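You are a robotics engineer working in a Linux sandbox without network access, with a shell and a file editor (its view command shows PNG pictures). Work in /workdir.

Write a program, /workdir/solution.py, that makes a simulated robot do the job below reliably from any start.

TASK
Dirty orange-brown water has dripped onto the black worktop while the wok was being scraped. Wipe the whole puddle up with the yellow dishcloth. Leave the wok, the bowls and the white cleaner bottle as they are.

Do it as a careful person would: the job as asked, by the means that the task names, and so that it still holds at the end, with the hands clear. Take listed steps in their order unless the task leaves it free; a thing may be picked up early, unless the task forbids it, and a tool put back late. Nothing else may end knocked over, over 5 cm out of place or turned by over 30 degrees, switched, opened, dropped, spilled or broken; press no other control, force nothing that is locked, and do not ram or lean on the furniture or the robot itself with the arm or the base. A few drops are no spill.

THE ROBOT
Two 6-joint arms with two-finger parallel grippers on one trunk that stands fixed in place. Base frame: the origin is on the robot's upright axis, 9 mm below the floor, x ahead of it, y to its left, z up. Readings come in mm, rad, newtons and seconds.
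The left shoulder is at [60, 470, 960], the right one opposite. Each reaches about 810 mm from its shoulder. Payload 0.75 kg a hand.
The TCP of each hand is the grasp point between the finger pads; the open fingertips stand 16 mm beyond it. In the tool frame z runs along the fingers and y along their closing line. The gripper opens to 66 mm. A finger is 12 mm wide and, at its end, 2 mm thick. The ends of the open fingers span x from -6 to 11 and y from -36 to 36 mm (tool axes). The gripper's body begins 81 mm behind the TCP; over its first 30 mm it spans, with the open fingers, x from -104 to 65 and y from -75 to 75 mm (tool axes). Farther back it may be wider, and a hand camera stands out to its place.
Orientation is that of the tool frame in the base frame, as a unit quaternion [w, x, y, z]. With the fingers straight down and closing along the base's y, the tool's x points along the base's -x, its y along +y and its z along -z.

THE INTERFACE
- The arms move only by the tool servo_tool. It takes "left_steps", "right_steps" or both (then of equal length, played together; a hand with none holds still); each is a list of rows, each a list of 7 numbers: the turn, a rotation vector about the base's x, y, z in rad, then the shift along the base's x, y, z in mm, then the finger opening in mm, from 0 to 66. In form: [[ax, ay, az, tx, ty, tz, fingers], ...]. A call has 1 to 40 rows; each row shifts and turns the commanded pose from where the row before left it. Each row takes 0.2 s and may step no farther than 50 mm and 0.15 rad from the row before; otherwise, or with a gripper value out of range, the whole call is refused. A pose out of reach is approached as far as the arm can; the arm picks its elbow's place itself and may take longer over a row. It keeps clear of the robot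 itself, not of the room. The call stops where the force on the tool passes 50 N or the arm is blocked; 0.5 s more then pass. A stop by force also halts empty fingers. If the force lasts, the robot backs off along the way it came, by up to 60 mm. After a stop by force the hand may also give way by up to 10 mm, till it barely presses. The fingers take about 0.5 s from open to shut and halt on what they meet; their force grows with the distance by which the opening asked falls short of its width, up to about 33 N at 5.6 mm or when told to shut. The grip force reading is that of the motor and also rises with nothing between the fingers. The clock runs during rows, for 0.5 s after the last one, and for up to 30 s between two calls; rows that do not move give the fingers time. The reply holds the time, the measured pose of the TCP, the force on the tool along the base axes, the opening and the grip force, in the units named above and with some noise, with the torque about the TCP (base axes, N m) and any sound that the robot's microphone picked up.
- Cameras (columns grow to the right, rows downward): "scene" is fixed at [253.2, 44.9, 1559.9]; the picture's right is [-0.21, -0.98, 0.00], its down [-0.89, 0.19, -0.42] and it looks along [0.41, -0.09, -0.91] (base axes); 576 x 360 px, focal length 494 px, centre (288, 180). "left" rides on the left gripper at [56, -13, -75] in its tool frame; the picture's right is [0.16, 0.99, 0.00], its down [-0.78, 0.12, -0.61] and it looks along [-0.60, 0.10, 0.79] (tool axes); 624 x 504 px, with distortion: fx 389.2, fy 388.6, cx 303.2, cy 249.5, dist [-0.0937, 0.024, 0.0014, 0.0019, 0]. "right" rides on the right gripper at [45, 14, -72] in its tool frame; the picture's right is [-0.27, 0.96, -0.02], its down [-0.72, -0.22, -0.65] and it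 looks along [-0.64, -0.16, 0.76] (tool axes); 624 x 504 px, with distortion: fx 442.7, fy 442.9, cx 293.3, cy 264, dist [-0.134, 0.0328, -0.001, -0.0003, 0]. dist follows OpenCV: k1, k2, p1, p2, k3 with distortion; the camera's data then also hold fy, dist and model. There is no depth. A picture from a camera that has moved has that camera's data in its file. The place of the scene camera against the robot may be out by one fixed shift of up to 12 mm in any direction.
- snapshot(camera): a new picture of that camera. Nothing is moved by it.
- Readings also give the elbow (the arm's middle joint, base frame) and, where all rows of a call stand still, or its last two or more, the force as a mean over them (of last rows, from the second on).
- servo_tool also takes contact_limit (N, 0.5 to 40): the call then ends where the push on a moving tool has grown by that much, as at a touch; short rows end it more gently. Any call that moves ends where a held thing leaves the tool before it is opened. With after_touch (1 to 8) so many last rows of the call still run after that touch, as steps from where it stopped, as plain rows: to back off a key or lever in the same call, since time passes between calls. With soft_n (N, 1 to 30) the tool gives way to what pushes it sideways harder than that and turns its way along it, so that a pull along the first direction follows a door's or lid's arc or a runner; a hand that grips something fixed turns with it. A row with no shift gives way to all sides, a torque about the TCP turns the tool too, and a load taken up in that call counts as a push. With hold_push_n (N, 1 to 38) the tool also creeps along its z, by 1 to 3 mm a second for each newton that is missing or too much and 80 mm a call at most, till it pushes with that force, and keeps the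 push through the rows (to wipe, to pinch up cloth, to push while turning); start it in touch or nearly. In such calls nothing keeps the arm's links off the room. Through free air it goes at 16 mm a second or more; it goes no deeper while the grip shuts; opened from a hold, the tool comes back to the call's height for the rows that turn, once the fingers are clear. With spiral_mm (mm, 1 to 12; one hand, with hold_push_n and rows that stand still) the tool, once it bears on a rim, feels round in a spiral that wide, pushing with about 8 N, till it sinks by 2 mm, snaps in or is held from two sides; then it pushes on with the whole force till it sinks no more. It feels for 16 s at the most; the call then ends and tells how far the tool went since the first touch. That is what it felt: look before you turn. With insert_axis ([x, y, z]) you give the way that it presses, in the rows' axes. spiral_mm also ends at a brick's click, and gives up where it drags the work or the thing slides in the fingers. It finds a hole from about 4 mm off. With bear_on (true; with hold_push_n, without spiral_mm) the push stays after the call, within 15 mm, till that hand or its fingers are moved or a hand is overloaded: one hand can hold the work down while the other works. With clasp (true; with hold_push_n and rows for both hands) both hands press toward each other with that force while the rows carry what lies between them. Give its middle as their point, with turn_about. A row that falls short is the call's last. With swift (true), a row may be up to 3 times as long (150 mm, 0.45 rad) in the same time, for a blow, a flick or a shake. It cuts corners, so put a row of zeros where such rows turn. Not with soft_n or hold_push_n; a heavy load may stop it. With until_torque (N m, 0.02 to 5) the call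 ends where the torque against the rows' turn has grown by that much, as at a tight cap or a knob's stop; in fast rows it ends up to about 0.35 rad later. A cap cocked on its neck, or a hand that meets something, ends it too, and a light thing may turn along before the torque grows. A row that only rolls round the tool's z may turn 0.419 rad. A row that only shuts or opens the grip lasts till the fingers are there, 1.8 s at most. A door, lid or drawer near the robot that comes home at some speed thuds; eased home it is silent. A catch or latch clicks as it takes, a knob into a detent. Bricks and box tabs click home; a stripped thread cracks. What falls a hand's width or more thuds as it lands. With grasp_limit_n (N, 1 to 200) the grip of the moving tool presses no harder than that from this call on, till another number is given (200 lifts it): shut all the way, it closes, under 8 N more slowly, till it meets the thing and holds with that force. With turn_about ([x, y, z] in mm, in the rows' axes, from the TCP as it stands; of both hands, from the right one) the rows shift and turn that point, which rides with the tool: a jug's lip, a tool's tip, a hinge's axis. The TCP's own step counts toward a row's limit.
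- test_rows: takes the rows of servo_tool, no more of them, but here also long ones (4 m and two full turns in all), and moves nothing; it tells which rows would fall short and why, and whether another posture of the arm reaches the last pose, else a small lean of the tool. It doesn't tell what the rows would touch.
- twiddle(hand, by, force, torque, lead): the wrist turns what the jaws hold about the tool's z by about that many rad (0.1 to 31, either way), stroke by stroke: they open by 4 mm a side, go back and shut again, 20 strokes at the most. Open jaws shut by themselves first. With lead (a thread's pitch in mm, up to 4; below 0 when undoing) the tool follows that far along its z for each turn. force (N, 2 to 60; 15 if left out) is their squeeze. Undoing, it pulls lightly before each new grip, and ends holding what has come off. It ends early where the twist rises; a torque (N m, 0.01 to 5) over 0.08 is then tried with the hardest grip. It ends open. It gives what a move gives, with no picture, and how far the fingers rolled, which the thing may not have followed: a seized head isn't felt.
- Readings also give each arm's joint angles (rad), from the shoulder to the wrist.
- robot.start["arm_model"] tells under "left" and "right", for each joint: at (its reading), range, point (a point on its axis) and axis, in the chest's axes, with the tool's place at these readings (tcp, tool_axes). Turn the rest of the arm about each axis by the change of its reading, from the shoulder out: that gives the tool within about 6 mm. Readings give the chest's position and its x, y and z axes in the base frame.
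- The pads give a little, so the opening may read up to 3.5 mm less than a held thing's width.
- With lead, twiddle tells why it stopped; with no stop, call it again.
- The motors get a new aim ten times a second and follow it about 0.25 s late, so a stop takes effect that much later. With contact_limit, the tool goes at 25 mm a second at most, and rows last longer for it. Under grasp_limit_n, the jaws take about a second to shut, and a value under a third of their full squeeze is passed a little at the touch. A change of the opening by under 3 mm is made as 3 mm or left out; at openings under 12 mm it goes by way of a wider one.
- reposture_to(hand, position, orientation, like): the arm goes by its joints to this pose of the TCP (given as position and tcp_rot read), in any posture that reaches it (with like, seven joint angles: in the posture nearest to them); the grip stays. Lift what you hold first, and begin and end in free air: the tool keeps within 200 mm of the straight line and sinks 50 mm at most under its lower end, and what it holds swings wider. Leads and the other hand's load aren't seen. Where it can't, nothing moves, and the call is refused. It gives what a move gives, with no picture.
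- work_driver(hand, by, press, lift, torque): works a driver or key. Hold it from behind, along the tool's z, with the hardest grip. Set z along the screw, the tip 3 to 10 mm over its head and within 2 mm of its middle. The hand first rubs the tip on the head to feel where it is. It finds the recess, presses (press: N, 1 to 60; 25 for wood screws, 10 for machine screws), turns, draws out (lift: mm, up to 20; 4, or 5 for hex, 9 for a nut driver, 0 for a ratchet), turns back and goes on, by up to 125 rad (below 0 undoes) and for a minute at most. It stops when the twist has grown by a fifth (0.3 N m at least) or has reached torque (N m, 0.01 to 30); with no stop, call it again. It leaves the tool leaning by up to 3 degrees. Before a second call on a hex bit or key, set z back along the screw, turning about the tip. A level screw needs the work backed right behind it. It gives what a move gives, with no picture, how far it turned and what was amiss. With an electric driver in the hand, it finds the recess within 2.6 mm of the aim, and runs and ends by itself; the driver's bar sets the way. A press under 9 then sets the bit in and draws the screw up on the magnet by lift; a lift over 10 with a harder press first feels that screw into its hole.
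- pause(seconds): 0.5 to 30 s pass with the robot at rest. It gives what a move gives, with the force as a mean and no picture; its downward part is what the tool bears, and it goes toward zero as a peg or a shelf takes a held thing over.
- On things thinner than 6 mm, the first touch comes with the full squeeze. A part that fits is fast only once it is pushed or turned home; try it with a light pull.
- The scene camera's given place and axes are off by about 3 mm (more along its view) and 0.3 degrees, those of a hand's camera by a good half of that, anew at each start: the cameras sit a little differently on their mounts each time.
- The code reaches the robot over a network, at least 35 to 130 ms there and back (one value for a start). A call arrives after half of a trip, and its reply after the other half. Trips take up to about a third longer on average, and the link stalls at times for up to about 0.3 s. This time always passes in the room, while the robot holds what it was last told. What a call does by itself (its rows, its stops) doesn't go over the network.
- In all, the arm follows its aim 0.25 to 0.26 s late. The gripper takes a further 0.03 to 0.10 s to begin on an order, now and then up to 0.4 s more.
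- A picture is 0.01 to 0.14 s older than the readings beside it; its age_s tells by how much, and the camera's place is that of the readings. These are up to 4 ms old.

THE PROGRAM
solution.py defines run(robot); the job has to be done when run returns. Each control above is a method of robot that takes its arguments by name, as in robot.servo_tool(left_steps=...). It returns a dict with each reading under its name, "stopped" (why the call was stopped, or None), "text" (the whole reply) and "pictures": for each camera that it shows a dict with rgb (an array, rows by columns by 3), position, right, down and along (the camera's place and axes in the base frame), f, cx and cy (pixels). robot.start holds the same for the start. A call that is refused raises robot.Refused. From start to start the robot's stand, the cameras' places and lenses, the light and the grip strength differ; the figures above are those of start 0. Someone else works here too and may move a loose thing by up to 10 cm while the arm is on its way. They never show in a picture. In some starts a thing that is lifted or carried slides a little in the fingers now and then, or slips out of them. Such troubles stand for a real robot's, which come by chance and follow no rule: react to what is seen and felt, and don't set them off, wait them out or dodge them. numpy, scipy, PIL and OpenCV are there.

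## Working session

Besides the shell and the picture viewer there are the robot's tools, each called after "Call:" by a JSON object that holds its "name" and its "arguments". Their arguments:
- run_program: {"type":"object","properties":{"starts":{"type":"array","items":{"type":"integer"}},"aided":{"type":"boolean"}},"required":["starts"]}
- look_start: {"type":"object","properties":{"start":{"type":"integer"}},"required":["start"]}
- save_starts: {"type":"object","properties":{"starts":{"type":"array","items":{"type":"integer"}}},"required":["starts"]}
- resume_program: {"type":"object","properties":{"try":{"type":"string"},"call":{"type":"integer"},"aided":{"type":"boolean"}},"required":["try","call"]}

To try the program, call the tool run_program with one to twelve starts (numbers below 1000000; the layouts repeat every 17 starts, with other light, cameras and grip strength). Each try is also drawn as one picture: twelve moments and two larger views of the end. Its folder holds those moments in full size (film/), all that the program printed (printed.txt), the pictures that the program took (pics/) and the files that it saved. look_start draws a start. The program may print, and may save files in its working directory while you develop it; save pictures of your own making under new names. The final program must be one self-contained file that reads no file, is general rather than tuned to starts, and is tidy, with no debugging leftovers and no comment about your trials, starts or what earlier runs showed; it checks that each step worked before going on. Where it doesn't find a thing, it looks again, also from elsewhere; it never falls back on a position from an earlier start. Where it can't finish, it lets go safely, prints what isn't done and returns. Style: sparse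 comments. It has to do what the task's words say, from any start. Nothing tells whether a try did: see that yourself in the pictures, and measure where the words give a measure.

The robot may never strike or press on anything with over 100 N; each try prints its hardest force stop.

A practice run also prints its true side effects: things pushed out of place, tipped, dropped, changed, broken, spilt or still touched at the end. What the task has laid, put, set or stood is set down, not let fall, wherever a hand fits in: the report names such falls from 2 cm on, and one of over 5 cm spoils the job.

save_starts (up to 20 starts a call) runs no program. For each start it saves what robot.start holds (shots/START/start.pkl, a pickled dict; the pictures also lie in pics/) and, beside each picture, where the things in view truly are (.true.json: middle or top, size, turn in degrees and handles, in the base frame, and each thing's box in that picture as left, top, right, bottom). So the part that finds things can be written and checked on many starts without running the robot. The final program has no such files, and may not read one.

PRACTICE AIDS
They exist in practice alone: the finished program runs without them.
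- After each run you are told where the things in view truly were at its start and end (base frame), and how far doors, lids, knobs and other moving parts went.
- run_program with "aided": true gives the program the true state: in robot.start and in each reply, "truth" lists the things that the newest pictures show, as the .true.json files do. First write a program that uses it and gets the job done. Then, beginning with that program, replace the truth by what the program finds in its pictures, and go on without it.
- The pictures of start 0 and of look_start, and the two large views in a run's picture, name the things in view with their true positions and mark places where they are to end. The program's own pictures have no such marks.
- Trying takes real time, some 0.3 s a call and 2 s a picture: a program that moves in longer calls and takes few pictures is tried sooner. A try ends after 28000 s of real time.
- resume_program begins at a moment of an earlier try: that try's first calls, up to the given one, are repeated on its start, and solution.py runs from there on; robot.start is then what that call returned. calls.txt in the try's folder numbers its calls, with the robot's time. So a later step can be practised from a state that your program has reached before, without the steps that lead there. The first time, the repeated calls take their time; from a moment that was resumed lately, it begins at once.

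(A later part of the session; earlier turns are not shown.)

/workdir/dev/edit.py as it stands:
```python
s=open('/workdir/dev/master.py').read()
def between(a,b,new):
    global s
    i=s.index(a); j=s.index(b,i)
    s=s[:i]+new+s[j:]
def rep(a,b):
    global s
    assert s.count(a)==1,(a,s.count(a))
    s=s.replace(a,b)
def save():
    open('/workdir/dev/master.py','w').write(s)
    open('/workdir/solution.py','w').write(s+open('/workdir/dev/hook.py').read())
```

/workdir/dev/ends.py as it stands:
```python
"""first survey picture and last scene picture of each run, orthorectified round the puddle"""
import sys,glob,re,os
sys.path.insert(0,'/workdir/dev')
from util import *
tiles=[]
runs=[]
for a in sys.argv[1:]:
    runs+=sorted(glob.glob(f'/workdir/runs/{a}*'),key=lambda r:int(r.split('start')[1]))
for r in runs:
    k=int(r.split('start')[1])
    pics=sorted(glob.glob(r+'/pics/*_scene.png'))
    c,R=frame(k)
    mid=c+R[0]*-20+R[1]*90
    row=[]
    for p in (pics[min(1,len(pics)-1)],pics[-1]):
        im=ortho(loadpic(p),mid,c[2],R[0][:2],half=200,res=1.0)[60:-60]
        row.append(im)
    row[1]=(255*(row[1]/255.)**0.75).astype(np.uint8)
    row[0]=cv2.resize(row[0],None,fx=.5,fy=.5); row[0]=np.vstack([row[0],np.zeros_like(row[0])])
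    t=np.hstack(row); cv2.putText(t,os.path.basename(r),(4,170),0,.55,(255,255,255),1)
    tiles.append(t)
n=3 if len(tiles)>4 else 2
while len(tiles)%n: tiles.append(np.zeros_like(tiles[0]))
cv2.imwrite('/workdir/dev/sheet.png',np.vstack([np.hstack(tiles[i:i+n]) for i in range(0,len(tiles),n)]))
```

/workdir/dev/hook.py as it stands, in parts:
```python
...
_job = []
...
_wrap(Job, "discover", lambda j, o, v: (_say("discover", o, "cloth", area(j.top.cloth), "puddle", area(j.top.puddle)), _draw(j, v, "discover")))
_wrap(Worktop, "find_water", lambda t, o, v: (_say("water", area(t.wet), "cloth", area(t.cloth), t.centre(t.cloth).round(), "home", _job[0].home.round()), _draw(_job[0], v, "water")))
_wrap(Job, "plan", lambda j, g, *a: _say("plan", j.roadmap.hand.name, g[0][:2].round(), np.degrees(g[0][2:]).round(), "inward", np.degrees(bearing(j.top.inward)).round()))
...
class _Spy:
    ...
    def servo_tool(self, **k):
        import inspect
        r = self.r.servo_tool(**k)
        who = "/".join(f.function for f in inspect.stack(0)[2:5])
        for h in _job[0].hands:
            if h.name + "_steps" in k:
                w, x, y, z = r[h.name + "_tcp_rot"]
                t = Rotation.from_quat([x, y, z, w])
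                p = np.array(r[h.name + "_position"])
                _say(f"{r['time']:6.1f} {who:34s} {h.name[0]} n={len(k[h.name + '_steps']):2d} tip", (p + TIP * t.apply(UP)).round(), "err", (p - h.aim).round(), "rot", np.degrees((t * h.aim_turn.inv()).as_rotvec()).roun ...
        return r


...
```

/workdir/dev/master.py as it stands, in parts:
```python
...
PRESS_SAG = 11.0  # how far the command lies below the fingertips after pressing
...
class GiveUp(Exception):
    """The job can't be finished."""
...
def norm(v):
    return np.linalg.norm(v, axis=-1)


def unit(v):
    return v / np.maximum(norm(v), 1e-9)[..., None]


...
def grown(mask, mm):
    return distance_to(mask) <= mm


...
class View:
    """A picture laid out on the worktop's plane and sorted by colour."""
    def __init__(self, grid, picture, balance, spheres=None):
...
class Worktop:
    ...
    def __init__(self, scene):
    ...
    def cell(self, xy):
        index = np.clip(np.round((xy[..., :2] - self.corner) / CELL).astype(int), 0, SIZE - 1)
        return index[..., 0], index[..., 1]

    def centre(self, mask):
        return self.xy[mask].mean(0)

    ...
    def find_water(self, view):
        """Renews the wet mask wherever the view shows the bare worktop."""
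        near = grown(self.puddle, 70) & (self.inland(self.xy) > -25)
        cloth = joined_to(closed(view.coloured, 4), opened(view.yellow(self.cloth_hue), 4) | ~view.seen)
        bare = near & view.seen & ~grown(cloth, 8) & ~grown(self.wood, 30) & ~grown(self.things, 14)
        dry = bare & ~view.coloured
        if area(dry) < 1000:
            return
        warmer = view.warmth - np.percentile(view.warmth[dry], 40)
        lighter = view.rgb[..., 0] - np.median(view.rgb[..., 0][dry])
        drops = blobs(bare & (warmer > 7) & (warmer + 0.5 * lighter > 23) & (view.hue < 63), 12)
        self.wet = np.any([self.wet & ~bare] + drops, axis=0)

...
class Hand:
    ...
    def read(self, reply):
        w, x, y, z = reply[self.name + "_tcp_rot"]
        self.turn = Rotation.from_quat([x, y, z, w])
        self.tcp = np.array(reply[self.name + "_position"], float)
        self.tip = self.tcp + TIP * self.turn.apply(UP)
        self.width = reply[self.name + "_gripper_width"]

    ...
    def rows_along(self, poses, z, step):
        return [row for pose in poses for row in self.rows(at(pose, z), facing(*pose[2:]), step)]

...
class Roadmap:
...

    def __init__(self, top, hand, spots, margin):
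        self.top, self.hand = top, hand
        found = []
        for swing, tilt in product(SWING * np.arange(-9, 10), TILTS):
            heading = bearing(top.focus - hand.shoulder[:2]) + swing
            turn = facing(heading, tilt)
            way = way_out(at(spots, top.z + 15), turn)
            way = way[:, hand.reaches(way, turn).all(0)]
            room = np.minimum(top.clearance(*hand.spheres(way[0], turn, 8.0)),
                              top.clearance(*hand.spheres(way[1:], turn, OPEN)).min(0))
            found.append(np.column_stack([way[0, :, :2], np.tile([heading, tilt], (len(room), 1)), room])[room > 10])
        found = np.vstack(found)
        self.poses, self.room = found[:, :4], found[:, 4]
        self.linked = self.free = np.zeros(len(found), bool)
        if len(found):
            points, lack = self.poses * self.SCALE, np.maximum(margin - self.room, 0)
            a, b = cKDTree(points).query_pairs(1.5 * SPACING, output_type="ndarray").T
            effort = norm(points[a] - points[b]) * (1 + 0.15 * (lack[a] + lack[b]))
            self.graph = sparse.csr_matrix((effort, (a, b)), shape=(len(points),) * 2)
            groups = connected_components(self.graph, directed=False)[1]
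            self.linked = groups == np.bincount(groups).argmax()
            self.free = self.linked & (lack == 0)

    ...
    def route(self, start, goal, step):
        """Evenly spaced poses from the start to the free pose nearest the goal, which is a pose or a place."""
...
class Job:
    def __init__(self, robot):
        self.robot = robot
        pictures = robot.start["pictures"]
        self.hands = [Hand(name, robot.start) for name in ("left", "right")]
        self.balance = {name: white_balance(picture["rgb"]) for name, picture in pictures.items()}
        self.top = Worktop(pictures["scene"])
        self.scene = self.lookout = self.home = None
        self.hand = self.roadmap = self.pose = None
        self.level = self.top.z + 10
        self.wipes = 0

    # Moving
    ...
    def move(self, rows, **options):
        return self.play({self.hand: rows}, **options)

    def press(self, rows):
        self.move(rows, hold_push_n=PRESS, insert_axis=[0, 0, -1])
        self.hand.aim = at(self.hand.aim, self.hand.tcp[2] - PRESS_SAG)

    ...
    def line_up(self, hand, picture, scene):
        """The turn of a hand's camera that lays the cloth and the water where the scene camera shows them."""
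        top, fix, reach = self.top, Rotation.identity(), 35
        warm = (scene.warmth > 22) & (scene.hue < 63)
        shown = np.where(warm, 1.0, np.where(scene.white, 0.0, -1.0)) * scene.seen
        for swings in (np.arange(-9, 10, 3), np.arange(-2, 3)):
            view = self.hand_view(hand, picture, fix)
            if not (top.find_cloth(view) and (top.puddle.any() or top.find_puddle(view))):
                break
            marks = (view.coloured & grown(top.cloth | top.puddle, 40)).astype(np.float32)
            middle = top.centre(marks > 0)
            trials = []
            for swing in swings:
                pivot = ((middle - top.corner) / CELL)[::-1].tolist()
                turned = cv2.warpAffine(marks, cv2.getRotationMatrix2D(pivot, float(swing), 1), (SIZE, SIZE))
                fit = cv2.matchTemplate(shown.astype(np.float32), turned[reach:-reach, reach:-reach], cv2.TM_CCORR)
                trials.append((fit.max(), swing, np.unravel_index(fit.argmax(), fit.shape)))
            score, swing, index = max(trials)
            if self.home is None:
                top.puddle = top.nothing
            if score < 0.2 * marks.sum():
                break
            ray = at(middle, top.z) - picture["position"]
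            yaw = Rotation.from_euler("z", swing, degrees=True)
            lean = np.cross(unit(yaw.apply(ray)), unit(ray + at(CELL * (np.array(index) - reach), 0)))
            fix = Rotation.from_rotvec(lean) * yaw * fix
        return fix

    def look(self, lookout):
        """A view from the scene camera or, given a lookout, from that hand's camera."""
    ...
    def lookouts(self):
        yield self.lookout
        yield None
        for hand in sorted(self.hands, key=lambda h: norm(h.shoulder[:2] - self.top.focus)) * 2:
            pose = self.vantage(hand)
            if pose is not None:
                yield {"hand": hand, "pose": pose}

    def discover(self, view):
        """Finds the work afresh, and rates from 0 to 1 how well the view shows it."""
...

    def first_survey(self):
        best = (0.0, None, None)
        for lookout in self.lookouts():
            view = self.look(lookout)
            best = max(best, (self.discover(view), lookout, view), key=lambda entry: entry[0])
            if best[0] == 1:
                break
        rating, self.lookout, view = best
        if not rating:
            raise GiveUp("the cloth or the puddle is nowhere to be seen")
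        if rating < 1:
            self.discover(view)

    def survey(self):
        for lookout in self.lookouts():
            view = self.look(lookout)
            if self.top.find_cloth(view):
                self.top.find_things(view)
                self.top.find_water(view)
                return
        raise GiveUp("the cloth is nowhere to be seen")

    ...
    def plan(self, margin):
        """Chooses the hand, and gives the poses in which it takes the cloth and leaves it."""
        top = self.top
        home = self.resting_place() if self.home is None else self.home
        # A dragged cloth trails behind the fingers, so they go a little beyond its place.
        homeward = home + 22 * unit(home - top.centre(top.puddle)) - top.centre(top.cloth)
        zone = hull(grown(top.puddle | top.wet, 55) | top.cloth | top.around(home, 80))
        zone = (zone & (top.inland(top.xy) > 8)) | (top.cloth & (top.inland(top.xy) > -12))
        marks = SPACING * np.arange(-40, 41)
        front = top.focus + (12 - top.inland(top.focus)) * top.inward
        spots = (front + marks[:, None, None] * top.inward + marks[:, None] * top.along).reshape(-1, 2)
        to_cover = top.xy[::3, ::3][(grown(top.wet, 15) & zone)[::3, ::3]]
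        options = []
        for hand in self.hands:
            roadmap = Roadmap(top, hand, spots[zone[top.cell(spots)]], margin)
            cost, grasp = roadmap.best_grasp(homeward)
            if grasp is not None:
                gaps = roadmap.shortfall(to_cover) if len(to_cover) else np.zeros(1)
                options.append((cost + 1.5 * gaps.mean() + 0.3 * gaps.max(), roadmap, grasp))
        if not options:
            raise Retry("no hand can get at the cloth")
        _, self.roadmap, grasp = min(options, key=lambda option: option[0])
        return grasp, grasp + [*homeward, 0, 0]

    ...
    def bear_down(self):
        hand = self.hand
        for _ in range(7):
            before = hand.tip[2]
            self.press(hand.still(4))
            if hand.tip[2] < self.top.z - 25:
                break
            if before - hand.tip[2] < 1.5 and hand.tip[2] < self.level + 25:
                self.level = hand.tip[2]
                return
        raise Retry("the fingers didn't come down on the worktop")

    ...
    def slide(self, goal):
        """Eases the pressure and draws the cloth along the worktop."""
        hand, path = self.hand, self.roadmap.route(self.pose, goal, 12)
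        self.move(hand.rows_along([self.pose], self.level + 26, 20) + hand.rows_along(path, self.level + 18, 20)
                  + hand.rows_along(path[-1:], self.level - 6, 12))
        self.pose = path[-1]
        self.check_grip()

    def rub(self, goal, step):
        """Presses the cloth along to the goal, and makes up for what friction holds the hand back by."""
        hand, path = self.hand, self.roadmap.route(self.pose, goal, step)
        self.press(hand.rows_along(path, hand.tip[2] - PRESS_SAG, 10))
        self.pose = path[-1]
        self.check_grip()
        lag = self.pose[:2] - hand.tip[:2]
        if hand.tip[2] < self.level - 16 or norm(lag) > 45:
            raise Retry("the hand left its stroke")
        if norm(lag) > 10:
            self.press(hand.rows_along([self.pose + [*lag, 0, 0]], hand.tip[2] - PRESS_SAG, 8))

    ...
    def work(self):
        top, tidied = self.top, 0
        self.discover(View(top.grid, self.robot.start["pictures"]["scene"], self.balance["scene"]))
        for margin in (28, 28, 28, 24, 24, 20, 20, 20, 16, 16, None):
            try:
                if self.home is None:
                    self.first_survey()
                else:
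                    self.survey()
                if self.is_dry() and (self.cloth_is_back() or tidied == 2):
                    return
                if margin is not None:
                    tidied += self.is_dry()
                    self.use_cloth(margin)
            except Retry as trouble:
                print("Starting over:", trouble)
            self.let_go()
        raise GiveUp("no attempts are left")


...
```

View /workdir/dev/sheet.png

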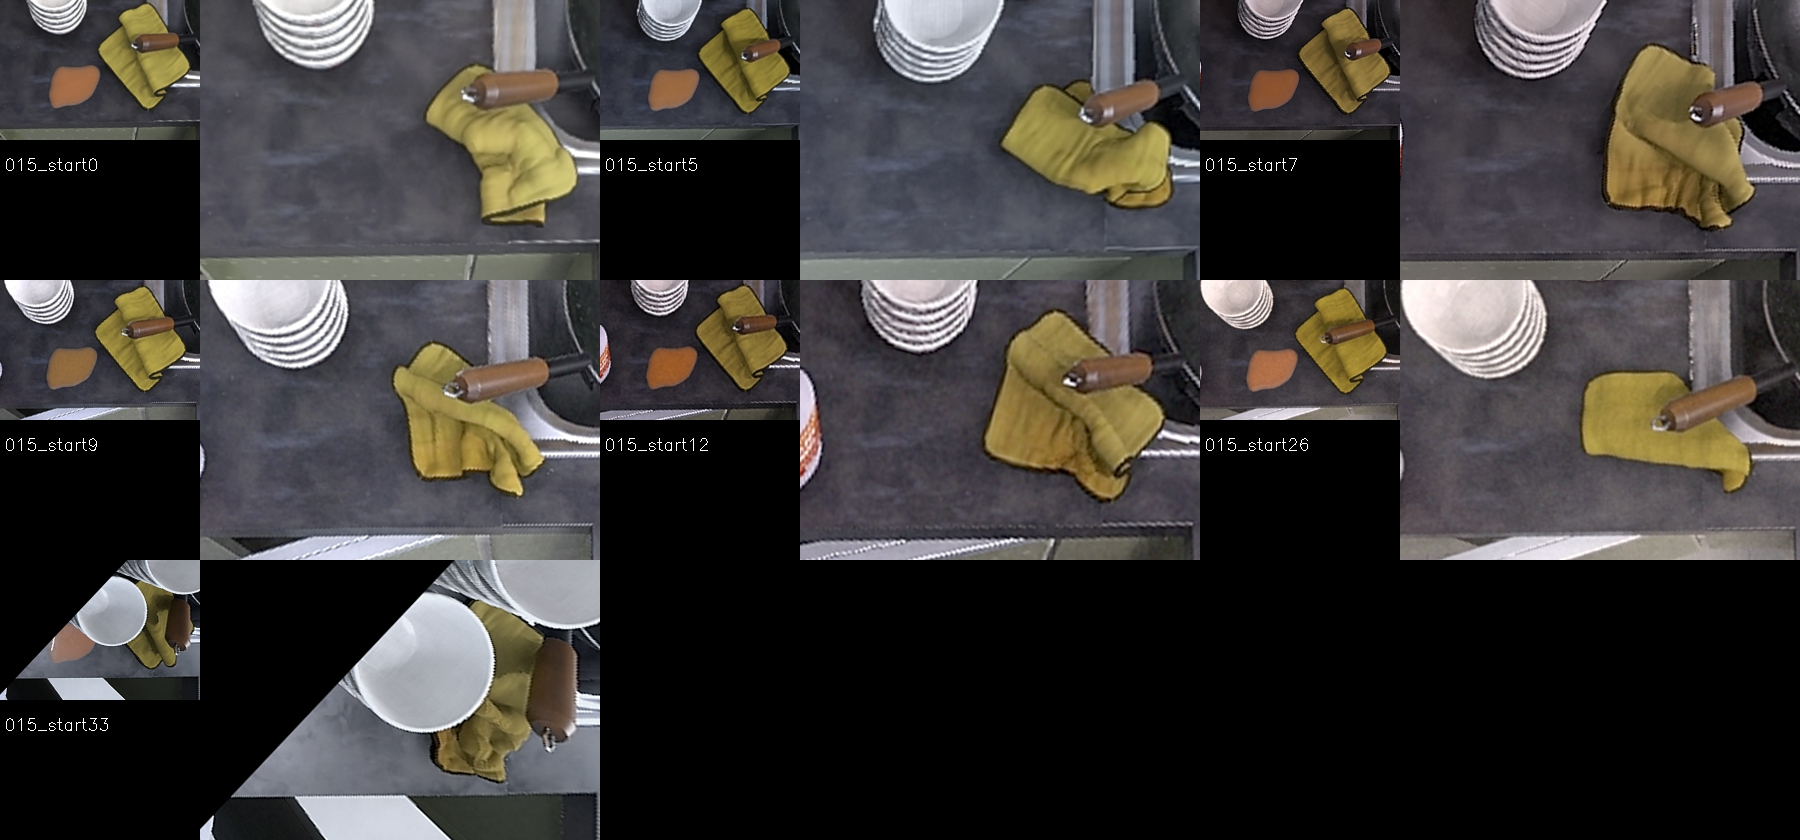

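```bash
cd /workdir/dev && cp master.py solution_v3.py && for k in 0 5 7 9 12 26 33; do tail -1 ../runs/015_start$k/log.txt; done; python3 - <<'EOF'
from edit import *
rep("def __init__(self, top, hand, spots, margin):","def __init__(self, top, hand, spots, margin, failures):")
rep('''        self.linked = self.free = np.zeros''','''        for pose in failures:
            self.room = np.minimum(self.room, 10 + 0.6 * norm((self.poses - pose) * self.SCALE))
        self.linked = self.free = np.zeros''')
rep("spots[zone[top.cell(spots)]], margin)","spots[zone[top.cell(spots)]], margin, self.failures)")
rep('''        self.level = self.top.z + 10
        self.wipes = 0
''','''        self.level, self.lowest = self.top.z + 10, np.inf
        self.surveyed, self.wipes, self.failures = False, 0, []
''')
rep("                self.level = hand.tip[2]\n","                self.level, self.lowest = hand.tip[2], min(self.lowest, hand.tip[2])\n")
rep("hand.tip[2] < self.level - 16 or","hand.tip[2] < self.lowest - 20 or")
rep('''            if self.home is None:
                top.puddle = top.nothing''','''            if not self.surveyed:
                top.puddle = top.nothing''')
between("    def first_survey(self):","    def survey(self):",'''    def first_survey(self):
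        view = View(self.top.grid, self.robot.start["pictures"]["scene"], self.balance["scene"])
        best = (0.1 * self.discover(view), None, view)
        for lookout in self.lookouts():
            view = self.look(lookout)
            best = max(best, (self.discover(view), lookout, view), key=lambda entry: entry[0])
            if best[0] > 0.95:
                break
        rating, self.lookout, best_view = best
        if not rating:
            raise GiveUp("the cloth or the puddle is nowhere to be seen")
        self.surveyed = True
        if best_view is not view:
            self.discover(best_view)
            self.survey()

''')
rep('''        self.discover(View(top.grid, self.robot.start["pictures"]["scene"], self.balance["scene"]))
''','')
rep("        top, tidied = self.top, 0\n","        tidied = 0\n")
rep("""                if self.home is None:
                    self.first_survey()
                else:
                    self.survey()
""","""                if self.surveyed:
                    self.survey()
                else:
                    self.first_survey()
""")
rep('''                print("Starting over:", trouble)
''','''                print("Starting over:", trouble)
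                if self.hand is not None:
                    self.failures.append(self.pose)
''')
rep("near = grown(self.puddle, 70) &","near = grown(self.puddle | self.wet, 70) &")
rep('''        hand, path = self.hand, self.roadmap.route(self.pose, goal, 12)
        self.move(hand.rows_along([self.pose], self.level + 26, 20) + hand.rows_along(path, self.level + 18, 20)
                  + hand.rows_along(path[-1:], self.level - 6, 12))
        self.pose = path[-1]
''','''        hand, path = self.hand, self.roadmap.route(self.pose, goal, 12)
        rows = hand.rows_along([self.pose], self.level + 26, 20) + hand.rows_along(path, self.level + 18, 20)
        self.pose = path[-1]
        self.move(rows + hand.rows_along([self.pose], self.level - 6, 12))
''')
rep('''        self.press(hand.rows_along(path, hand.tip[2] - PRESS_SAG, 10))
        self.pose = path[-1]
''','''        self.pose = path[-1]
        self.press(hand.rows_along(path, hand.tip[2] - PRESS_SAG, 10))
''')
rep("homeward = home + 22 * unit(home - top.centre(top.puddle)) - top.centre(top.cloth)","homeward = home - top.centre(top.cloth) + 20 * unit(home - top.centre(top.puddle)) + 10 * top.inward")
save()
h=open('hook.py').read().replace('_job[0].home.round()','np.round(_job[0].home if _job[0].home is not None else 0)').replace('''"/".join(f.function for f in inspect.stack(0)[2:5])''','''"/".join([f.function for f in inspect.stack(0)[2:] if f.function not in ("move", "press", "outer")][:2])''').replace(':34s',':20s')
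open('hook.py','w').write(h); save()
EOF
python3 -c "print([(k,k%17) for k in (103,104,105,108,112,113,115,116,117,118,119,123)])"
```

```text
water 0.0 cloth 15736.0 [607. -89.] home [646. -82.]
water 0.0 cloth 15552.0 [ 515. -771.] home [ 534. -788.]
water 0.0 cloth 20496.0 [439. -15.] home [463. -27.]
water 0.0 cloth 15512.0 [482. 429.] home [518. 435.]
water 0.0 cloth 22420.0 [411. -93.] home [ 427. -107.]
water 0.0 cloth 17656.0 [489. 422.] home [514. 431.]
water 0.0 cloth 17208.0 [487.  -9.] home [505. -43.]
[(103, 1), (104, 2), (105, 3), (108, 6), (112, 10), (113, 11), (115, 13), (116, 14), (117, 15), (118, 16), (119, 0), (123, 4)]
```

Call:
{"name": "run_program", "arguments": {"starts": [103,104,105,108,112,113,115,116,117,118,119,123]}}

```text
start 103: the program ran to its end; ended at 58 s after 26 calls; force stops 0; side effects: none; picture: runs/016_start103/film.png
truly, at the start (base frame, mm): yellow dishcloth middle [478.0, -48.0, 767.0], its own corners [[376.0, -64.0, 760.0], [464.0, -141.0, 763.0], [586.0, -48.0, 763.0], [488.0, 46.0, 760.0]], 73% lying open; pot cleaner nozzle cap middle [451.0, 239.0, 936.0], turned -116.0 degrees; pot cleaner bottle middle [451.0, 239.0, 845.0], turned -116.0 degrees; rose-pattern rice bowl middle [543.0, 123.0, 853.0], turned 65.0 degrees; rose-pattern rice bowl middle [543.0, 123.0, 836.0], turned -175.0 degrees; rose-pattern rice bowl middle [543.0, 123.0, 819.0], turned -85.0 degrees; plain rice bowl middle [631.0, 47.0, 879.0], turned 35.0 degrees; rose-pattern rice bowl middle [543.0, 123.0, 802.0], turned -175.0 degrees; plain rice bowl middle [631.0, 47.0, 861.0], turned -115.0 degrees; plain rice bowl middle [631.0, 47.0, 842.0], turned 35.0 degrees; rose-pattern rice bowl middle [543.0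, 123.0, 785.0], turned 155.0 degrees; plain rice bowl middle [631.0, 47.0, 824.0], turned 95.0 degrees; plain rice bowl middle [631.0, 47.0, 806.0], turned 95.0 degrees; white soup bowl middle [608.0, 311.0, 857.0], turned 15.0 degrees; plain rice bowl middle [631.0, 47.0, 787.0], turned 65.0 degrees; white soup bowl middle [608.0, 311.0, 840.0], turned 135.0 degrees
truly, at the end (base frame, mm): yellow dishcloth middle [463.0, -57.0, 768.0], its own corners [[388.0, -112.0, 760.0], [460.0, -144.0, 763.0], [565.0, -38.0, 761.0], [427.0, 26.0, 760.0]], 62% lying open; pot cleaner nozzle cap middle [451.0, 239.0, 936.0], turned -116.0 degrees; pot cleaner bottle middle [451.0, 239.0, 845.0], turned -116.0 degrees; white soup bowl middle [608.0, 311.0, 857.0], turned 15.0 degrees; white soup bowl middle [608.0, 311.0, 840.0], turned 135.0 degrees; white soup bowl middle [608.0, 311.0, 823.0], turned -135.0 degrees; white soup bowl middle [608.0, 311.0, 806.0], turned 135.0 degrees; white soup bowl middle [608.0, 311.0, 789.0], turned 105.0 degrees
The puddle is wiped up.

start 104: the program ran to its end; ended at 63 s after 28 calls; force stops 0; side effects: none; picture: runs/016_start104/film.png
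truly, at the start (base frame, mm): yellow dishcloth middle [433.0, -43.0, 765.0], its own corners [[330.0, -56.0, 758.0], [417.0, -135.0, 761.0], [541.0, -44.0, 761.0], [444.0, 51.0, 758.0]], 73% lying open; pot cleaner nozzle cap middle [363.0, 274.0, 934.0], turned -34.0 degrees; pot cleaner bottle middle [363.0, 274.0, 843.0], turned -34.0 degrees; rose-pattern rice bowl middle [489.0, 132.0, 851.0], turned 74.0 degrees; rose-pattern rice bowl middle [489.0, 132.0, 834.0], turned -166.0 degrees; rose-pattern rice bowl middle [489.0, 132.0, 817.0], turned -76.0 degrees; rose-pattern rice bowl middle [489.0, 132.0, 800.0], turned -166.0 degrees; white soup bowl middle [550.0, 294.0, 855.0], turned 7.0 degrees; rose-pattern rice bowl middle [489.0, 132.0, 783.0], turned 164.0 degrees; white soup bowl middle [550.0, 294.0, 838.0], turned 127.0 degrees; white soup bowl middle [550.0, 294.0, 821.0], turned -143.0 degrees; plain rice bowl middle [587.0, 50.0, 877.0], turned 34.0 degrees; white soup bowl middle [550.0, 294.0, 804.0], turned 127.0 degrees; plain rice bowl middle [587.0, 50.0, 859.0], turned -116.0 degrees; plain rice bowl middle [587.0, 50.0, 840.0], turned 34.0 degrees; glass bowl middle [624.0, 172.0, 851.0], turned 64.0 degrees
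truly, at the end (base frame, mm): yellow dishcloth middle [403.0, -21.0, 765.0], its own corners [[342.0, -64.0, 759.0], [408.0, -59.0, 761.0], [473.0, 40.0, 758.0], [357.0, 58.0, 758.0]], 54% lying open; pot cleaner nozzle cap middle [363.0, 274.0, 934.0], turned -34.0 degrees; pot cleaner bottle middle [363.0, 274.0, 843.0], turned -34.0 degrees; white soup bowl middle [550.0, 294.0, 855.0], turned 7.0 degrees; white soup bowl middle [550.0, 294.0, 838.0], turned 127.0 degrees; white soup bowl middle [550.0, 294.0, 821.0], turned -143.0 degrees; white soup bowl middle [550.0, 294.0, 804.0], turned 127.0 degrees; white soup bowl middle [550.0, 294.0, 787.0], turned 97.0 degrees; tap spout middle [695.0, -397.0, 1027.0], turned to 0.0 degrees (shut 0.0, open 45.0); rose-pattern rice bowl middle [489.0, 132.0, 851.0], turned 74.0 degrees
truly, parts that move: tap spout turns from 0 (shut) to 45 (open) degrees: 0 at the start, 0 to 0 on the way, 0 at the end; right pan cupboard door turns from 0 (shut) to 88 (open) degrees: 15.6 at the start, 15.6 to 15.6 on the way, 15.6 at the end
The puddle is wiped up.

start 105: the program ran to its end; ended at 61 s after 27 calls; force stops 0; side effects: none; picture: runs/016_start105/film.png
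truly, at the start (base frame, mm): yellow dishcloth middle [473.0, -52.0, 763.0], its own corners [[369.0, -60.0, 756.0], [452.0, -143.0, 759.0], [581.0, -60.0, 760.0], [489.0, 41.0, 756.0]], 73% lying open; pot cleaner nozzle cap middle [489.0, 349.0, 932.0], turned -120.0 degrees; rose-pattern rice bowl middle [550.0, 114.0, 849.0], turned 61.0 degrees; rose-pattern rice bowl middle [550.0, 114.0, 832.0], turned -179.0 degrees; rose-pattern rice bowl middle [550.0, 114.0, 815.0], turned -89.0 degrees; pot cleaner bottle middle [489.0, 349.0, 841.0], turned -120.0 degrees; rose-pattern rice bowl middle [550.0, 114.0, 798.0], turned -179.0 degrees; rose-pattern rice bowl middle [550.0, 114.0, 781.0], turned 151.0 degrees; white soup bowl middle [617.0, 289.0, 853.0], turned 40.0 degrees; white soup bowl middle [617.0, 289.0, 836.0], turned 160.0 degrees; plain rice bowl middle [632.0, 32.0, 876.0], turned 31.0 degrees; white soup bowl middle [617.0, 289.0, 819.0], turned -110.0 degrees; plain rice bowl middle [632.0, 32.0, 857.0], turned -119.0 degrees; white soup bowl middle [617.0, 289.0, 802.0], turned 160.0 degrees; plain rice bowl middle [632.0, 32.0, 839.0], turned 31.0 degrees; glass bowl middle [676.0, 152.0, 849.0], turned 61.0 degrees
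truly, at the end (base frame, mm): yellow dishcloth middle [468.0, -42.0, 765.0], its own corners [[383.0, -76.0, 758.0], [487.0, -79.0, 759.0], [563.0, 8.0, 757.0], [417.0, 35.0, 756.0]], 61% lying open; pot cleaner nozzle cap middle [489.0, 349.0, 932.0], turned -120.0 degrees; pot cleaner bottle middle [489.0, 349.0, 841.0], turned -120.0 degrees; spray bottle trigger middle [455.0, -668.0, 979.0], turned to -0.0 degrees (shut 0.0, open 20.0); white soup bowl middle [617.0, 289.0, 853.0], turned 40.0 degrees; white soup bowl middle [617.0, 289.0, 836.0], turned 160.0 degrees; white soup bowl middle [617.0, 289.0, 819.0], turned -110.0 degrees
truly, parts that move: spray bottle trigger turns from 0 (shut) to 20 (open) degrees: -0 at the start, -0 to -0 on the way, -0 at the end
The puddle is wiped up.

start 108: the program ran to its end; ended at 62 s after 26 calls; force stops 0; side effects: none; picture: runs/016_start108/film.png
truly, at the start (base frame, mm): yellow dishcloth middle [410.0, -129.0, 762.0], its own corners [[306.0, -133.0, 755.0], [384.0, -220.0, 758.0], [517.0, -142.0, 758.0], [430.0, -37.0, 755.0]], 73% lying open; pot cleaner nozzle cap middle [363.0, 231.0, 931.0], turned -142.0 degrees; rose-pattern rice bowl middle [485.0, 27.0, 848.0], turned 48.0 degrees; rose-pattern rice bowl middle [485.0, 27.0, 831.0], turned 168.0 degrees; pot cleaner bottle middle [363.0, 231.0, 840.0], turned -142.0 degrees; rose-pattern rice bowl middle [485.0, 27.0, 814.0], turned -102.0 degrees; rose-pattern rice bowl middle [485.0, 27.0, 797.0], turned 168.0 degrees; rose-pattern rice bowl middle [485.0, 27.0, 780.0], turned 138.0 degrees; plain rice bowl middle [572.0, -53.0, 875.0], turned 28.0 degrees; plain rice bowl middle [572.0, -53.0, 856.0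], turned -122.0 degrees; plain rice bowl middle [572.0, -53.0, 838.0], turned 28.0 degrees; plain rice bowl middle [572.0, -53.0, 819.0], turned 88.0 degrees; glass bowl middle [621.0, 65.0, 848.0], turned 58.0 degrees; white soup bowl middle [564.0, 249.0, 852.0], turned 80.0 degrees; glass bowl middle [621.0, 65.0, 831.0], turned 178.0 degrees; plain rice bowl middle [572.0, -53.0, 801.0], turned 88.0 degrees
truly, at the end (base frame, mm): yellow dishcloth middle [382.0, -126.0, 763.0], its own corners [[323.0, -196.0, 755.0], [401.0, -206.0, 761.0], [460.0, -67.0, 755.0], [356.0, -47.0, 755.0]], 54% lying open; pot cleaner nozzle cap middle [363.0, 231.0, 931.0], turned -142.0 degrees; pot cleaner bottle middle [363.0, 231.0, 840.0], turned -142.0 degrees; tap spout middle [636.0, -508.0, 1024.0], turned to 0.0 degrees (shut 0.0, open 45.0); white soup bowl middle [564.0, 249.0, 852.0], turned 80.0 degrees; white soup bowl middle [564.0, 249.0, 835.0], turned -160.0 degrees; white soup bowl middle [564.0, 249.0, 818.0], turned -70.0 degrees; dish soap pump middle [583.0, -735.0, 958.0], slid to -0.0 (shut 0.0, open 13.0); white soup bowl middle [564.0, 249.0, 801.0], turned -160.0 degrees; white soup bowl middle [564.0, 249.0, 784.0], turned 170.0 degrees; white serving bowl middle [564.0, 662.0, 871.0], turned -92.0 degrees; white serving bowl middle [564.0, 662.0, 853.0], turned -92.0 degrees; spray bottle middle [380.0, -835.0, 887.0], turned -130.0 degrees
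truly, parts that move: tap spout turns from 0 (shut) to 45 (open) degrees: 0 at the start, 0 to 0 on the way, 0 at the end; spray bottle trigger turns from 0 (shut) to 20 (open) degrees: -0 at the start, -0 to -0 on the way, -0 at the end; dish soap pump slides from 0 (shut) to 13 (open) mm: -0 at the start, -0 to -0 on the way, -0 at the end
The puddle is wiped up.

start 112: the program ran to its end; ended at 63 s after 27 calls; force stops 0; side effects: none; picture: runs/016_start112/film.png
truly, at the start (base frame, mm): yellow dishcloth middle [439.0, -175.0, 757.0], its own corners [[335.0, -172.0, 751.0], [408.0, -264.0, 754.0], [545.0, -195.0, 754.0], [465.0, -85.0, 751.0]], 73% lying open; pot cleaner nozzle cap middle [423.0, 210.0, 927.0], turned -36.0 degrees; rose-pattern rice bowl middle [533.0, -19.0, 844.0], turned 54.0 degrees; pot cleaner bottle middle [423.0, 210.0, 836.0], turned -36.0 degrees; rose-pattern rice bowl middle [533.0, -19.0, 827.0], turned 174.0 degrees; rose-pattern rice bowl middle [533.0, -19.0, 810.0], turned -96.0 degrees; rose-pattern rice bowl middle [533.0, -19.0, 793.0], turned 174.0 degrees; rose-pattern rice bowl middle [533.0, -19.0, 776.0], turned 144.0 degrees; plain rice bowl middle [606.0, -110.0, 870.0], turned 24.0 degrees; plain rice bowl middle [606.0, -110.0, 852.0], turned -126.0 degrees; white soup bowl middle [628.0, 164.0, 848.0], turned 44.0 degrees; plain rice bowl middle [606.0, -110.0, 833.0], turned 24.0 degrees; black wok middle [497.0, -317.0, 694.0], turned 113.0 degrees; white soup bowl middle [628.0, 164.0, 831.0], turned 164.0 degrees; plain rice bowl middle [606.0, -110.0, 815.0], turned 84.0 degrees; glass bowl middle [663.0, 5.0, 844.0], turned 54.0 degrees
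truly, at the end (base frame, mm): yellow dishcloth middle [417.0, -172.0, 759.0], its own corners [[340.0, -193.0, 750.0], [418.0, -263.0, 753.0], [515.0, -142.0, 751.0], [390.0, -88.0, 750.0]], 61% lying open; pot cleaner nozzle cap middle [423.0, 210.0, 927.0], turned -36.0 degrees; spray bottle trigger middle [364.0, -777.0, 973.0], turned to -0.0 degrees (shut 0.0, open 20.0); pot cleaner bottle middle [423.0, 210.0, 836.0], turned -36.0 degrees; tap spout middle [640.0, -568.0, 1019.0], turned to 0.0 degrees (shut 0.0, open 45.0); spray bottle middle [365.0, -813.0, 883.0], turned -89.0 degrees; dish soap pump middle [599.0, -790.0, 953.0], slid to -0.0 (shut 0.0, open 13.0)
truly, parts that move: tap spout turns from 0 (shut) to 45 (open) degrees: 0 at the start, 0 to 0 on the way, 0 at the end; spray bottle trigger turns from 0 (shut) to 20 (open) degrees: -0 at the start, -0 to -0 on the way, -0 at the end; dish soap pump slides from 0 (shut) to 13 (open) mm: -0 at the start, -0 to -0 on the way, -0 at the end
The puddle is wiped up.

start 113: the program ran to its end; ended at 62 s after 26 calls; force stops 0; side effects: none; picture: runs/016_start113/film.png
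truly, at the start (base frame, mm): yellow dishcloth middle [553.0, -3.0, 768.0], its own corners [[451.0, -22.0, 761.0], [541.0, -96.0, 764.0], [661.0, 0.0, 764.0], [560.0, 91.0, 761.0]], 73% lying open; pot cleaner nozzle cap middle [534.0, 340.0, 937.0], turned -57.0 degrees; pot cleaner bottle middle [534.0, 340.0, 846.0], turned -57.0 degrees; rose-pattern rice bowl middle [613.0, 169.0, 854.0], turned 66.0 degrees; rose-pattern rice bowl middle [613.0, 169.0, 837.0], turned -174.0 degrees; rose-pattern rice bowl middle [613.0, 169.0, 820.0], turned -84.0 degrees; white soup bowl middle [685.0, 370.0, 858.0], turned 74.0 degrees; white soup bowl middle [685.0, 370.0, 841.0], turned -166.0 degrees; rose-pattern rice bowl middle [613.0, 169.0, 803.0], turned -174.0 degrees; white soup bowl middle [685.0, 370.0, 824.0], turned -76.0 degrees; rose-pattern rice bowl middle [613.0, 169.0, 786.0], turned 156.0 degrees; white soup bowl middle [685.0, 370.0, 807.0], turned -166.0 degrees; white soup bowl middle [685.0, 370.0, 790.0], turned 164.0 degrees; glass bowl middle [734.0, 220.0, 854.0], turned 66.0 degrees; glass bowl middle [734.0, 220.0, 837.0], turned -174.0 degrees; glass bowl middle [734.0, 220.0, 820.0], turned -84.0 degrees
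truly, at the end (base frame, mm): yellow dishcloth middle [542.0, 17.0, 772.0], its own corners [[460.0, -25.0, 773.0], [534.0, -6.0, 761.0], [644.0, 59.0, 761.0], [477.0, 72.0, 761.0]], 57% lying open; pot cleaner nozzle cap middle [534.0, 340.0, 937.0], turned -57.0 degrees; pot cleaner bottle middle [534.0, 340.0, 846.0], turned -57.0 degrees
The puddle is wiped up.

start 115: the program ran to its end; ended at 65 s after 26 calls; force stops 0; side effects: none; picture: runs/016_start115/film.png
truly, at the start (base frame, mm): yellow dishcloth middle [445.0, -150.0, 758.0], its own corners [[341.0, -148.0, 751.0], [415.0, -239.0, 754.0], [551.0, -169.0, 754.0], [471.0, -59.0, 751.0]], 73% lying open; pot cleaner nozzle cap middle [422.0, 195.0, 927.0], turned -74.0 degrees; pot cleaner bottle middle [422.0, 195.0, 836.0], turned -74.0 degrees; rose-pattern rice bowl middle [526.0, 18.0, 844.0], turned 68.0 degrees; rose-pattern rice bowl middle [526.0, 18.0, 827.0], turned -172.0 degrees; rose-pattern rice bowl middle [526.0, 18.0, 810.0], turned -82.0 degrees; rose-pattern rice bowl middle [526.0, 18.0, 793.0], turned -172.0 degrees; rose-pattern rice bowl middle [526.0, 18.0, 776.0], turned 158.0 degrees; plain rice bowl middle [611.0, -83.0, 871.0], turned 25.0 degrees; black wok middle [504.0, -291.0, 695.0], turned 114.0 degrees; plain rice bowl middle [611.0, -83.0, 852.0], turned -125.0 degrees; plain rice bowl middle [611.0, -83.0, 834.0], turned 25.0 degrees; plain rice bowl middle [611.0, -83.0, 815.0], turned 85.0 degrees; plain rice bowl middle [611.0, -83.0, 797.0], turned 85.0 degrees; plain rice bowl middle [611.0, -83.0, 778.0], turned 55.0 degrees; white soup bowl middle [663.0, 174.0, 848.0], turned 55.0 degrees
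truly, at the end (base frame, mm): yellow dishcloth middle [422.0, -138.0, 759.0], its own corners [[345.0, -159.0, 751.0], [439.0, -224.0, 753.0], [505.0, -90.0, 751.0], [382.0, -58.0, 751.0]], 58% lying open; pot cleaner nozzle cap middle [422.0, 195.0, 927.0], turned -74.0 degrees; pot cleaner bottle middle [422.0, 195.0, 836.0], turned -74.0 degrees; tap spout middle [649.0, -541.0, 1020.0], turned to 0.0 degrees (shut 0.0, open 45.0); spray bottle middle [453.0, -778.0, 883.0], turned -122.0 degrees
truly, parts that move: tap spout turns from 0 (shut) to 45 (open) degrees: 0 at the start, 0 to 0 on the way, 0 at the end
The puddle is wiped up.

start 116: the program ran to its end; ended at 79 s after 36 calls; force stops 0; side effects: none; picture: runs/016_start116/film.png
truly, at the start (base frame, mm): yellow dishcloth middle [487.0, -32.0, 757.0], its own corners [[383.0, -41.0, 751.0], [467.0, -124.0, 754.0], [595.0, -39.0, 754.0], [503.0, 61.0, 751.0]], 73% lying open; pot cleaner nozzle cap middle [514.0, 271.0, 927.0], turned -105.0 degrees; rose-pattern rice bowl middle [558.0, 144.0, 844.0], turned 77.0 degrees; pot cleaner bottle middle [514.0, 271.0, 836.0], turned -105.0 degrees; rose-pattern rice bowl middle [558.0, 144.0, 827.0], turned -163.0 degrees; rose-pattern rice bowl middle [558.0, 144.0, 810.0], turned -73.0 degrees; rose-pattern rice bowl middle [558.0, 144.0, 793.0], turned -163.0 degrees; rose-pattern rice bowl middle [558.0, 144.0, 776.0], turned 167.0 degrees; plain rice bowl middle [645.0, 53.0, 870.0], turned 31.0 degrees; plain rice bowl middle [645.0, 53.0, 852.0], turned -119.0 degrees; plain rice bowl middle [645.0, 53.0, 833.0], turned 31.0 degrees; black wok middle [561.0, -166.0, 695.0], turned 120.0 degrees; plain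 rice bowl middle [645.0, 53.0, 815.0], turned 91.0 degrees; glass bowl middle [688.0, 174.0, 844.0], turned 61.0 degrees; plain rice bowl middle [645.0, 53.0, 796.0], turned 91.0 degrees; white soup bowl middle [631.0, 361.0, 848.0], turned 101.0 degrees
truly, at the end (base frame, mm): yellow dishcloth middle [485.0, 10.0, 759.0], its own corners [[376.0, 5.0, 751.0], [447.0, -32.0, 750.0], [597.0, -5.0, 751.0], [488.0, 110.0, 751.0]], 69% lying open; pot cleaner nozzle cap middle [514.0, 271.0, 927.0], turned -105.0 degrees; rose-pattern rice bowl middle [558.0, 144.0, 844.0], turned 77.0 degrees; rose-pattern rice bowl middle [558.0, 144.0, 827.0], turned -163.0 degrees
truly, parts that move: tap spout turns from 0 (shut) to 45 (open) degrees: 0 at the start, 0 to 0 on the way, 0 at the end
The puddle is wiped up.

start 117: the program ran to its end; ended at 68 s after 29 calls; force stops 0; side effects: none; picture: runs/016_start117/film.png
truly, at the start (base frame, mm): yellow dishcloth middle [457.0, -136.0, 761.0], its own corners [[353.0, -135.0, 755.0], [428.0, -225.0, 758.0], [564.0, -154.0, 758.0], [482.0, -45.0, 755.0]], 73% lying open; pot cleaner nozzle cap middle [429.0, 176.0, 931.0], turned -137.0 degrees; pot cleaner bottle middle [429.0, 176.0, 840.0], turned -137.0 degrees; rose-pattern rice bowl middle [549.0, 21.0, 848.0], turned 55.0 degrees; rose-pattern rice bowl middle [549.0, 21.0, 831.0], turned 175.0 degrees; rose-pattern rice bowl middle [549.0, 21.0, 814.0], turned -95.0 degrees; rose-pattern rice bowl middle [549.0, 21.0, 797.0], turned 175.0 degrees; plain rice bowl middle [623.0, -68.0, 874.0], turned 25.0 degrees; plain rice bowl middle [623.0, -68.0, 856.0], turned -125.0 degrees; rose-pattern rice bowl middle [549.0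, 21.0, 780.0], turned 145.0 degrees; plain rice bowl middle [623.0, -68.0, 837.0], turned 25.0 degrees; white soup bowl middle [620.0, 226.0, 852.0], turned 98.0 degrees; plain rice bowl middle [623.0, -68.0, 819.0], turned 85.0 degrees; white soup bowl middle [620.0, 226.0, 835.0], turned -142.0 degrees; plain rice bowl middle [623.0, -68.0, 800.0], turned 85.0 degrees; white soup bowl middle [620.0, 226.0, 818.0], turned -52.0 degrees
truly, at the end (base frame, mm): yellow dishcloth middle [429.0, -137.0, 762.0], its own corners [[407.0, -231.0, 758.0], [445.0, -212.0, 756.0], [515.0, -75.0, 755.0], [367.0, -101.0, 755.0]], 60% lying open; pot cleaner nozzle cap middle [429.0, 176.0, 931.0], turned -137.0 degrees; pot cleaner bottle middle [429.0, 176.0, 840.0], turned -137.0 degrees; tap spout middle [665.0, -525.0, 1024.0], turned to 0.0 degrees (shut 0.0, open 45.0); dish soap pump middle [561.0, -786.0, 957.0], slid to -0.0 (shut 0.0, open 13.0); white soup bowl middle [620.0, 226.0, 852.0], turned 98.0 degrees; white soup bowl middle [620.0, 226.0, 835.0], turned -142.0 degrees
truly, parts that move: tap spout turns from 0 (shut) to 45 (open) degrees: 0 at the start, 0 to 0 on the way, 0 at the end; dish soap pump slides from 0 (shut) to 13 (open) mm: -0 at the start, -0 to -0 on the way, -0 at the end
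The puddle is wiped up.

start 118: the program ran to its end; ended at 63 s after 30 calls; force stops 0; side effects: none; picture: runs/016_start118/film.png
truly, at the start (base frame, mm): yellow dishcloth middle [486.0, -39.0, 766.0], its own corners [[382.0, -46.0, 759.0], [463.0, -130.0, 762.0], [593.0, -48.0, 762.0], [503.0, 54.0, 759.0]], 73% lying open; pot cleaner nozzle cap middle [440.0, 327.0, 935.0], turned -111.0 degrees; pot cleaner bottle middle [440.0, 327.0, 844.0], turned -111.0 degrees; rose-pattern rice bowl middle [553.0, 122.0, 852.0], turned 64.0 degrees; rose-pattern rice bowl middle [553.0, 122.0, 835.0], turned -176.0 degrees; rose-pattern rice bowl middle [553.0, 122.0, 818.0], turned -86.0 degrees; rose-pattern rice bowl middle [553.0, 122.0, 801.0], turned -176.0 degrees; rose-pattern rice bowl middle [553.0, 122.0, 784.0], turned 154.0 degrees; plain rice bowl middle [645.0, 43.0, 879.0], turned 30.0 degrees; white soup bowl middle [636.0, 347.0, 856.0], turned 6.0 degrees; plain rice bowl middle [645.0, 43.0, 860.0], turned -120.0 degrees; white soup bowl middle [636.0, 347.0, 839.0], turned 126.0 degrees; plain rice bowl middle [645.0, 43.0, 842.0], turned 30.0 degrees; glass bowl middle [690.0, 163.0, 852.0], turned 60.0 degrees; white soup bowl middle [636.0, 347.0, 822.0], turned -144.0 degrees; glass bowl middle [690.0, 163.0, 835.0], turned -180.0 degrees
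truly, at the end (base frame, mm): yellow dishcloth middle [466.0, -74.0, 769.0], its own corners [[417.0, -158.0, 768.0], [456.0, -134.0, 764.0], [555.0, -29.0, 760.0], [435.0, -22.0, 759.0]], 40% lying open; pot cleaner nozzle cap middle [440.0, 327.0, 935.0], turned -111.0 degrees; pot cleaner bottle middle [440.0, 327.0, 844.0], turned -111.0 degrees; spray bottle trigger middle [436.0, -640.0, 982.0], turned to -0.0 degrees (shut 0.0, open 20.0); white soup bowl middle [636.0, 347.0, 856.0], turned 6.0 degrees; white soup bowl middle [636.0, 347.0, 839.0], turned 126.0 degrees; spray bottle middle [452.0, -673.0, 891.0], turned -65.0 degrees; white soup bowl middle [636.0, 347.0, 822.0], turned -144.0 degrees; white soup bowl middle [636.0, 347.0, 805.0], turned 126.0 degrees
truly, parts that move: spray bottle trigger turns from 0 (shut) to 20 (open) degrees: -0 at the start, -0 to -0 on the way, -0 at the end
The puddle is wiped up.

start 119: the program ran to its end; ended at 111 s after 51 calls; force stops 0; side effects: none; picture: runs/016_start119/film.png
truly, at the start (base frame, mm): yellow dishcloth middle [634.0, -82.0, 769.0], its own corners [[530.0, -76.0, 762.0], [600.0, -170.0, 765.0], [739.0, -104.0, 765.0], [662.0, 8.0, 762.0]], 73% lying open; pot cleaner nozzle cap middle [667.0, 281.0, 938.0], turned -134.0 degrees; pot cleaner bottle middle [667.0, 281.0, 847.0], turned -134.0 degrees; rose-pattern rice bowl middle [732.0, 72.0, 855.0], turned 53.0 degrees; rose-pattern rice bowl middle [732.0, 72.0, 838.0], turned 173.0 degrees; rose-pattern rice bowl middle [732.0, 72.0, 821.0], turned -97.0 degrees; rose-pattern rice bowl middle [732.0, 72.0, 804.0], turned 173.0 degrees; rose-pattern rice bowl middle [732.0, 72.0, 787.0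], turned 143.0 degrees
truly, at the end (base frame, mm): yellow dishcloth middle [609.0, -85.0, 773.0], its own corners [[542.0, -113.0, 762.0], [601.0, -155.0, 764.0], [685.0, -30.0, 763.0], [628.0, -29.0, 762.0]], 41% lying open; pot cleaner nozzle cap middle [667.0, 281.0, 938.0], turned -134.0 degrees
truly, parts that move: right pan cupboard door turns from 0 (shut) to 88 (open) degrees: 0 at the start, 0 to 0 on the way, 0 at the end
The puddle is wiped up.

start 123: the program ran to its end; ended at 60 s after 24 calls; force stops 0; side effects: none; picture: runs/016_start123/film.png
truly, at the start (base frame, mm): yellow dishcloth middle [518.0, 7.0, 768.0], its own corners [[414.0, -4.0, 761.0], [499.0, -85.0, 764.0], [626.0, 3.0, 764.0], [531.0, 101.0, 761.0]], 73% lying open; pot cleaner nozzle cap middle [491.0, 305.0, 937.0], turned -36.0 degrees; pot cleaner bottle middle [491.0, 305.0, 846.0], turned -36.0 degrees; rose-pattern rice bowl middle [589.0, 175.0, 854.0], turned 63.0 degrees; rose-pattern rice bowl middle [589.0, 175.0, 837.0], turned -177.0 degrees; rose-pattern rice bowl middle [589.0, 175.0, 820.0], turned -87.0 degrees; rose-pattern rice bowl middle [589.0, 175.0, 803.0], turned -177.0 degrees; rose-pattern rice bowl middle [589.0, 175.0, 786.0], turned 153.0 degrees; plain rice bowl middle [674.0, 96.0, 881.0], turned 33.0 degrees; plain rice bowl middle [674.0, 96.0, 862.0], turned -117.0 degrees; plain rice bowl middle [674.0, 96.0, 844.0], turned 33.0 degrees; white soup bowl middle [683.0, 381.0, 858.0], turned 24.0 degrees; plain rice bowl middle [674.0, 96.0, 825.0], turned 93.0 degrees; white soup bowl middle [683.0, 381.0, 841.0], turned 144.0 degrees; black wok middle [595.0, -124.0, 705.0], turned 121.0 degrees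; glass bowl middle [714.0, 218.0, 854.0], turned 63.0 degrees
truly, at the end (base frame, mm): yellow dishcloth middle [502.0, 13.0, 770.0], its own corners [[418.0, -10.0, 768.0], [503.0, -69.0, 764.0], [607.0, 43.0, 761.0], [453.0, 84.0, 761.0]], 65% lying open; pot cleaner nozzle cap middle [491.0, 305.0, 937.0], turned -36.0 degrees; pot cleaner bottle middle [491.0, 305.0, 846.0], turned -36.0 degrees
The puddle is wiped up.
```

```bash
cd /workdir && python3 dev/ends.py 016 && ls runs | tail -15 && wc dev/master.py
```

```text
015_start5
015_start7
015_start9
016_start103
016_start104
016_start105
016_start108
016_start112
016_start113
016_start115
016_start116
016_start117
016_start118
016_start119
016_start123
  837  4437 39042 dev/master.py
```

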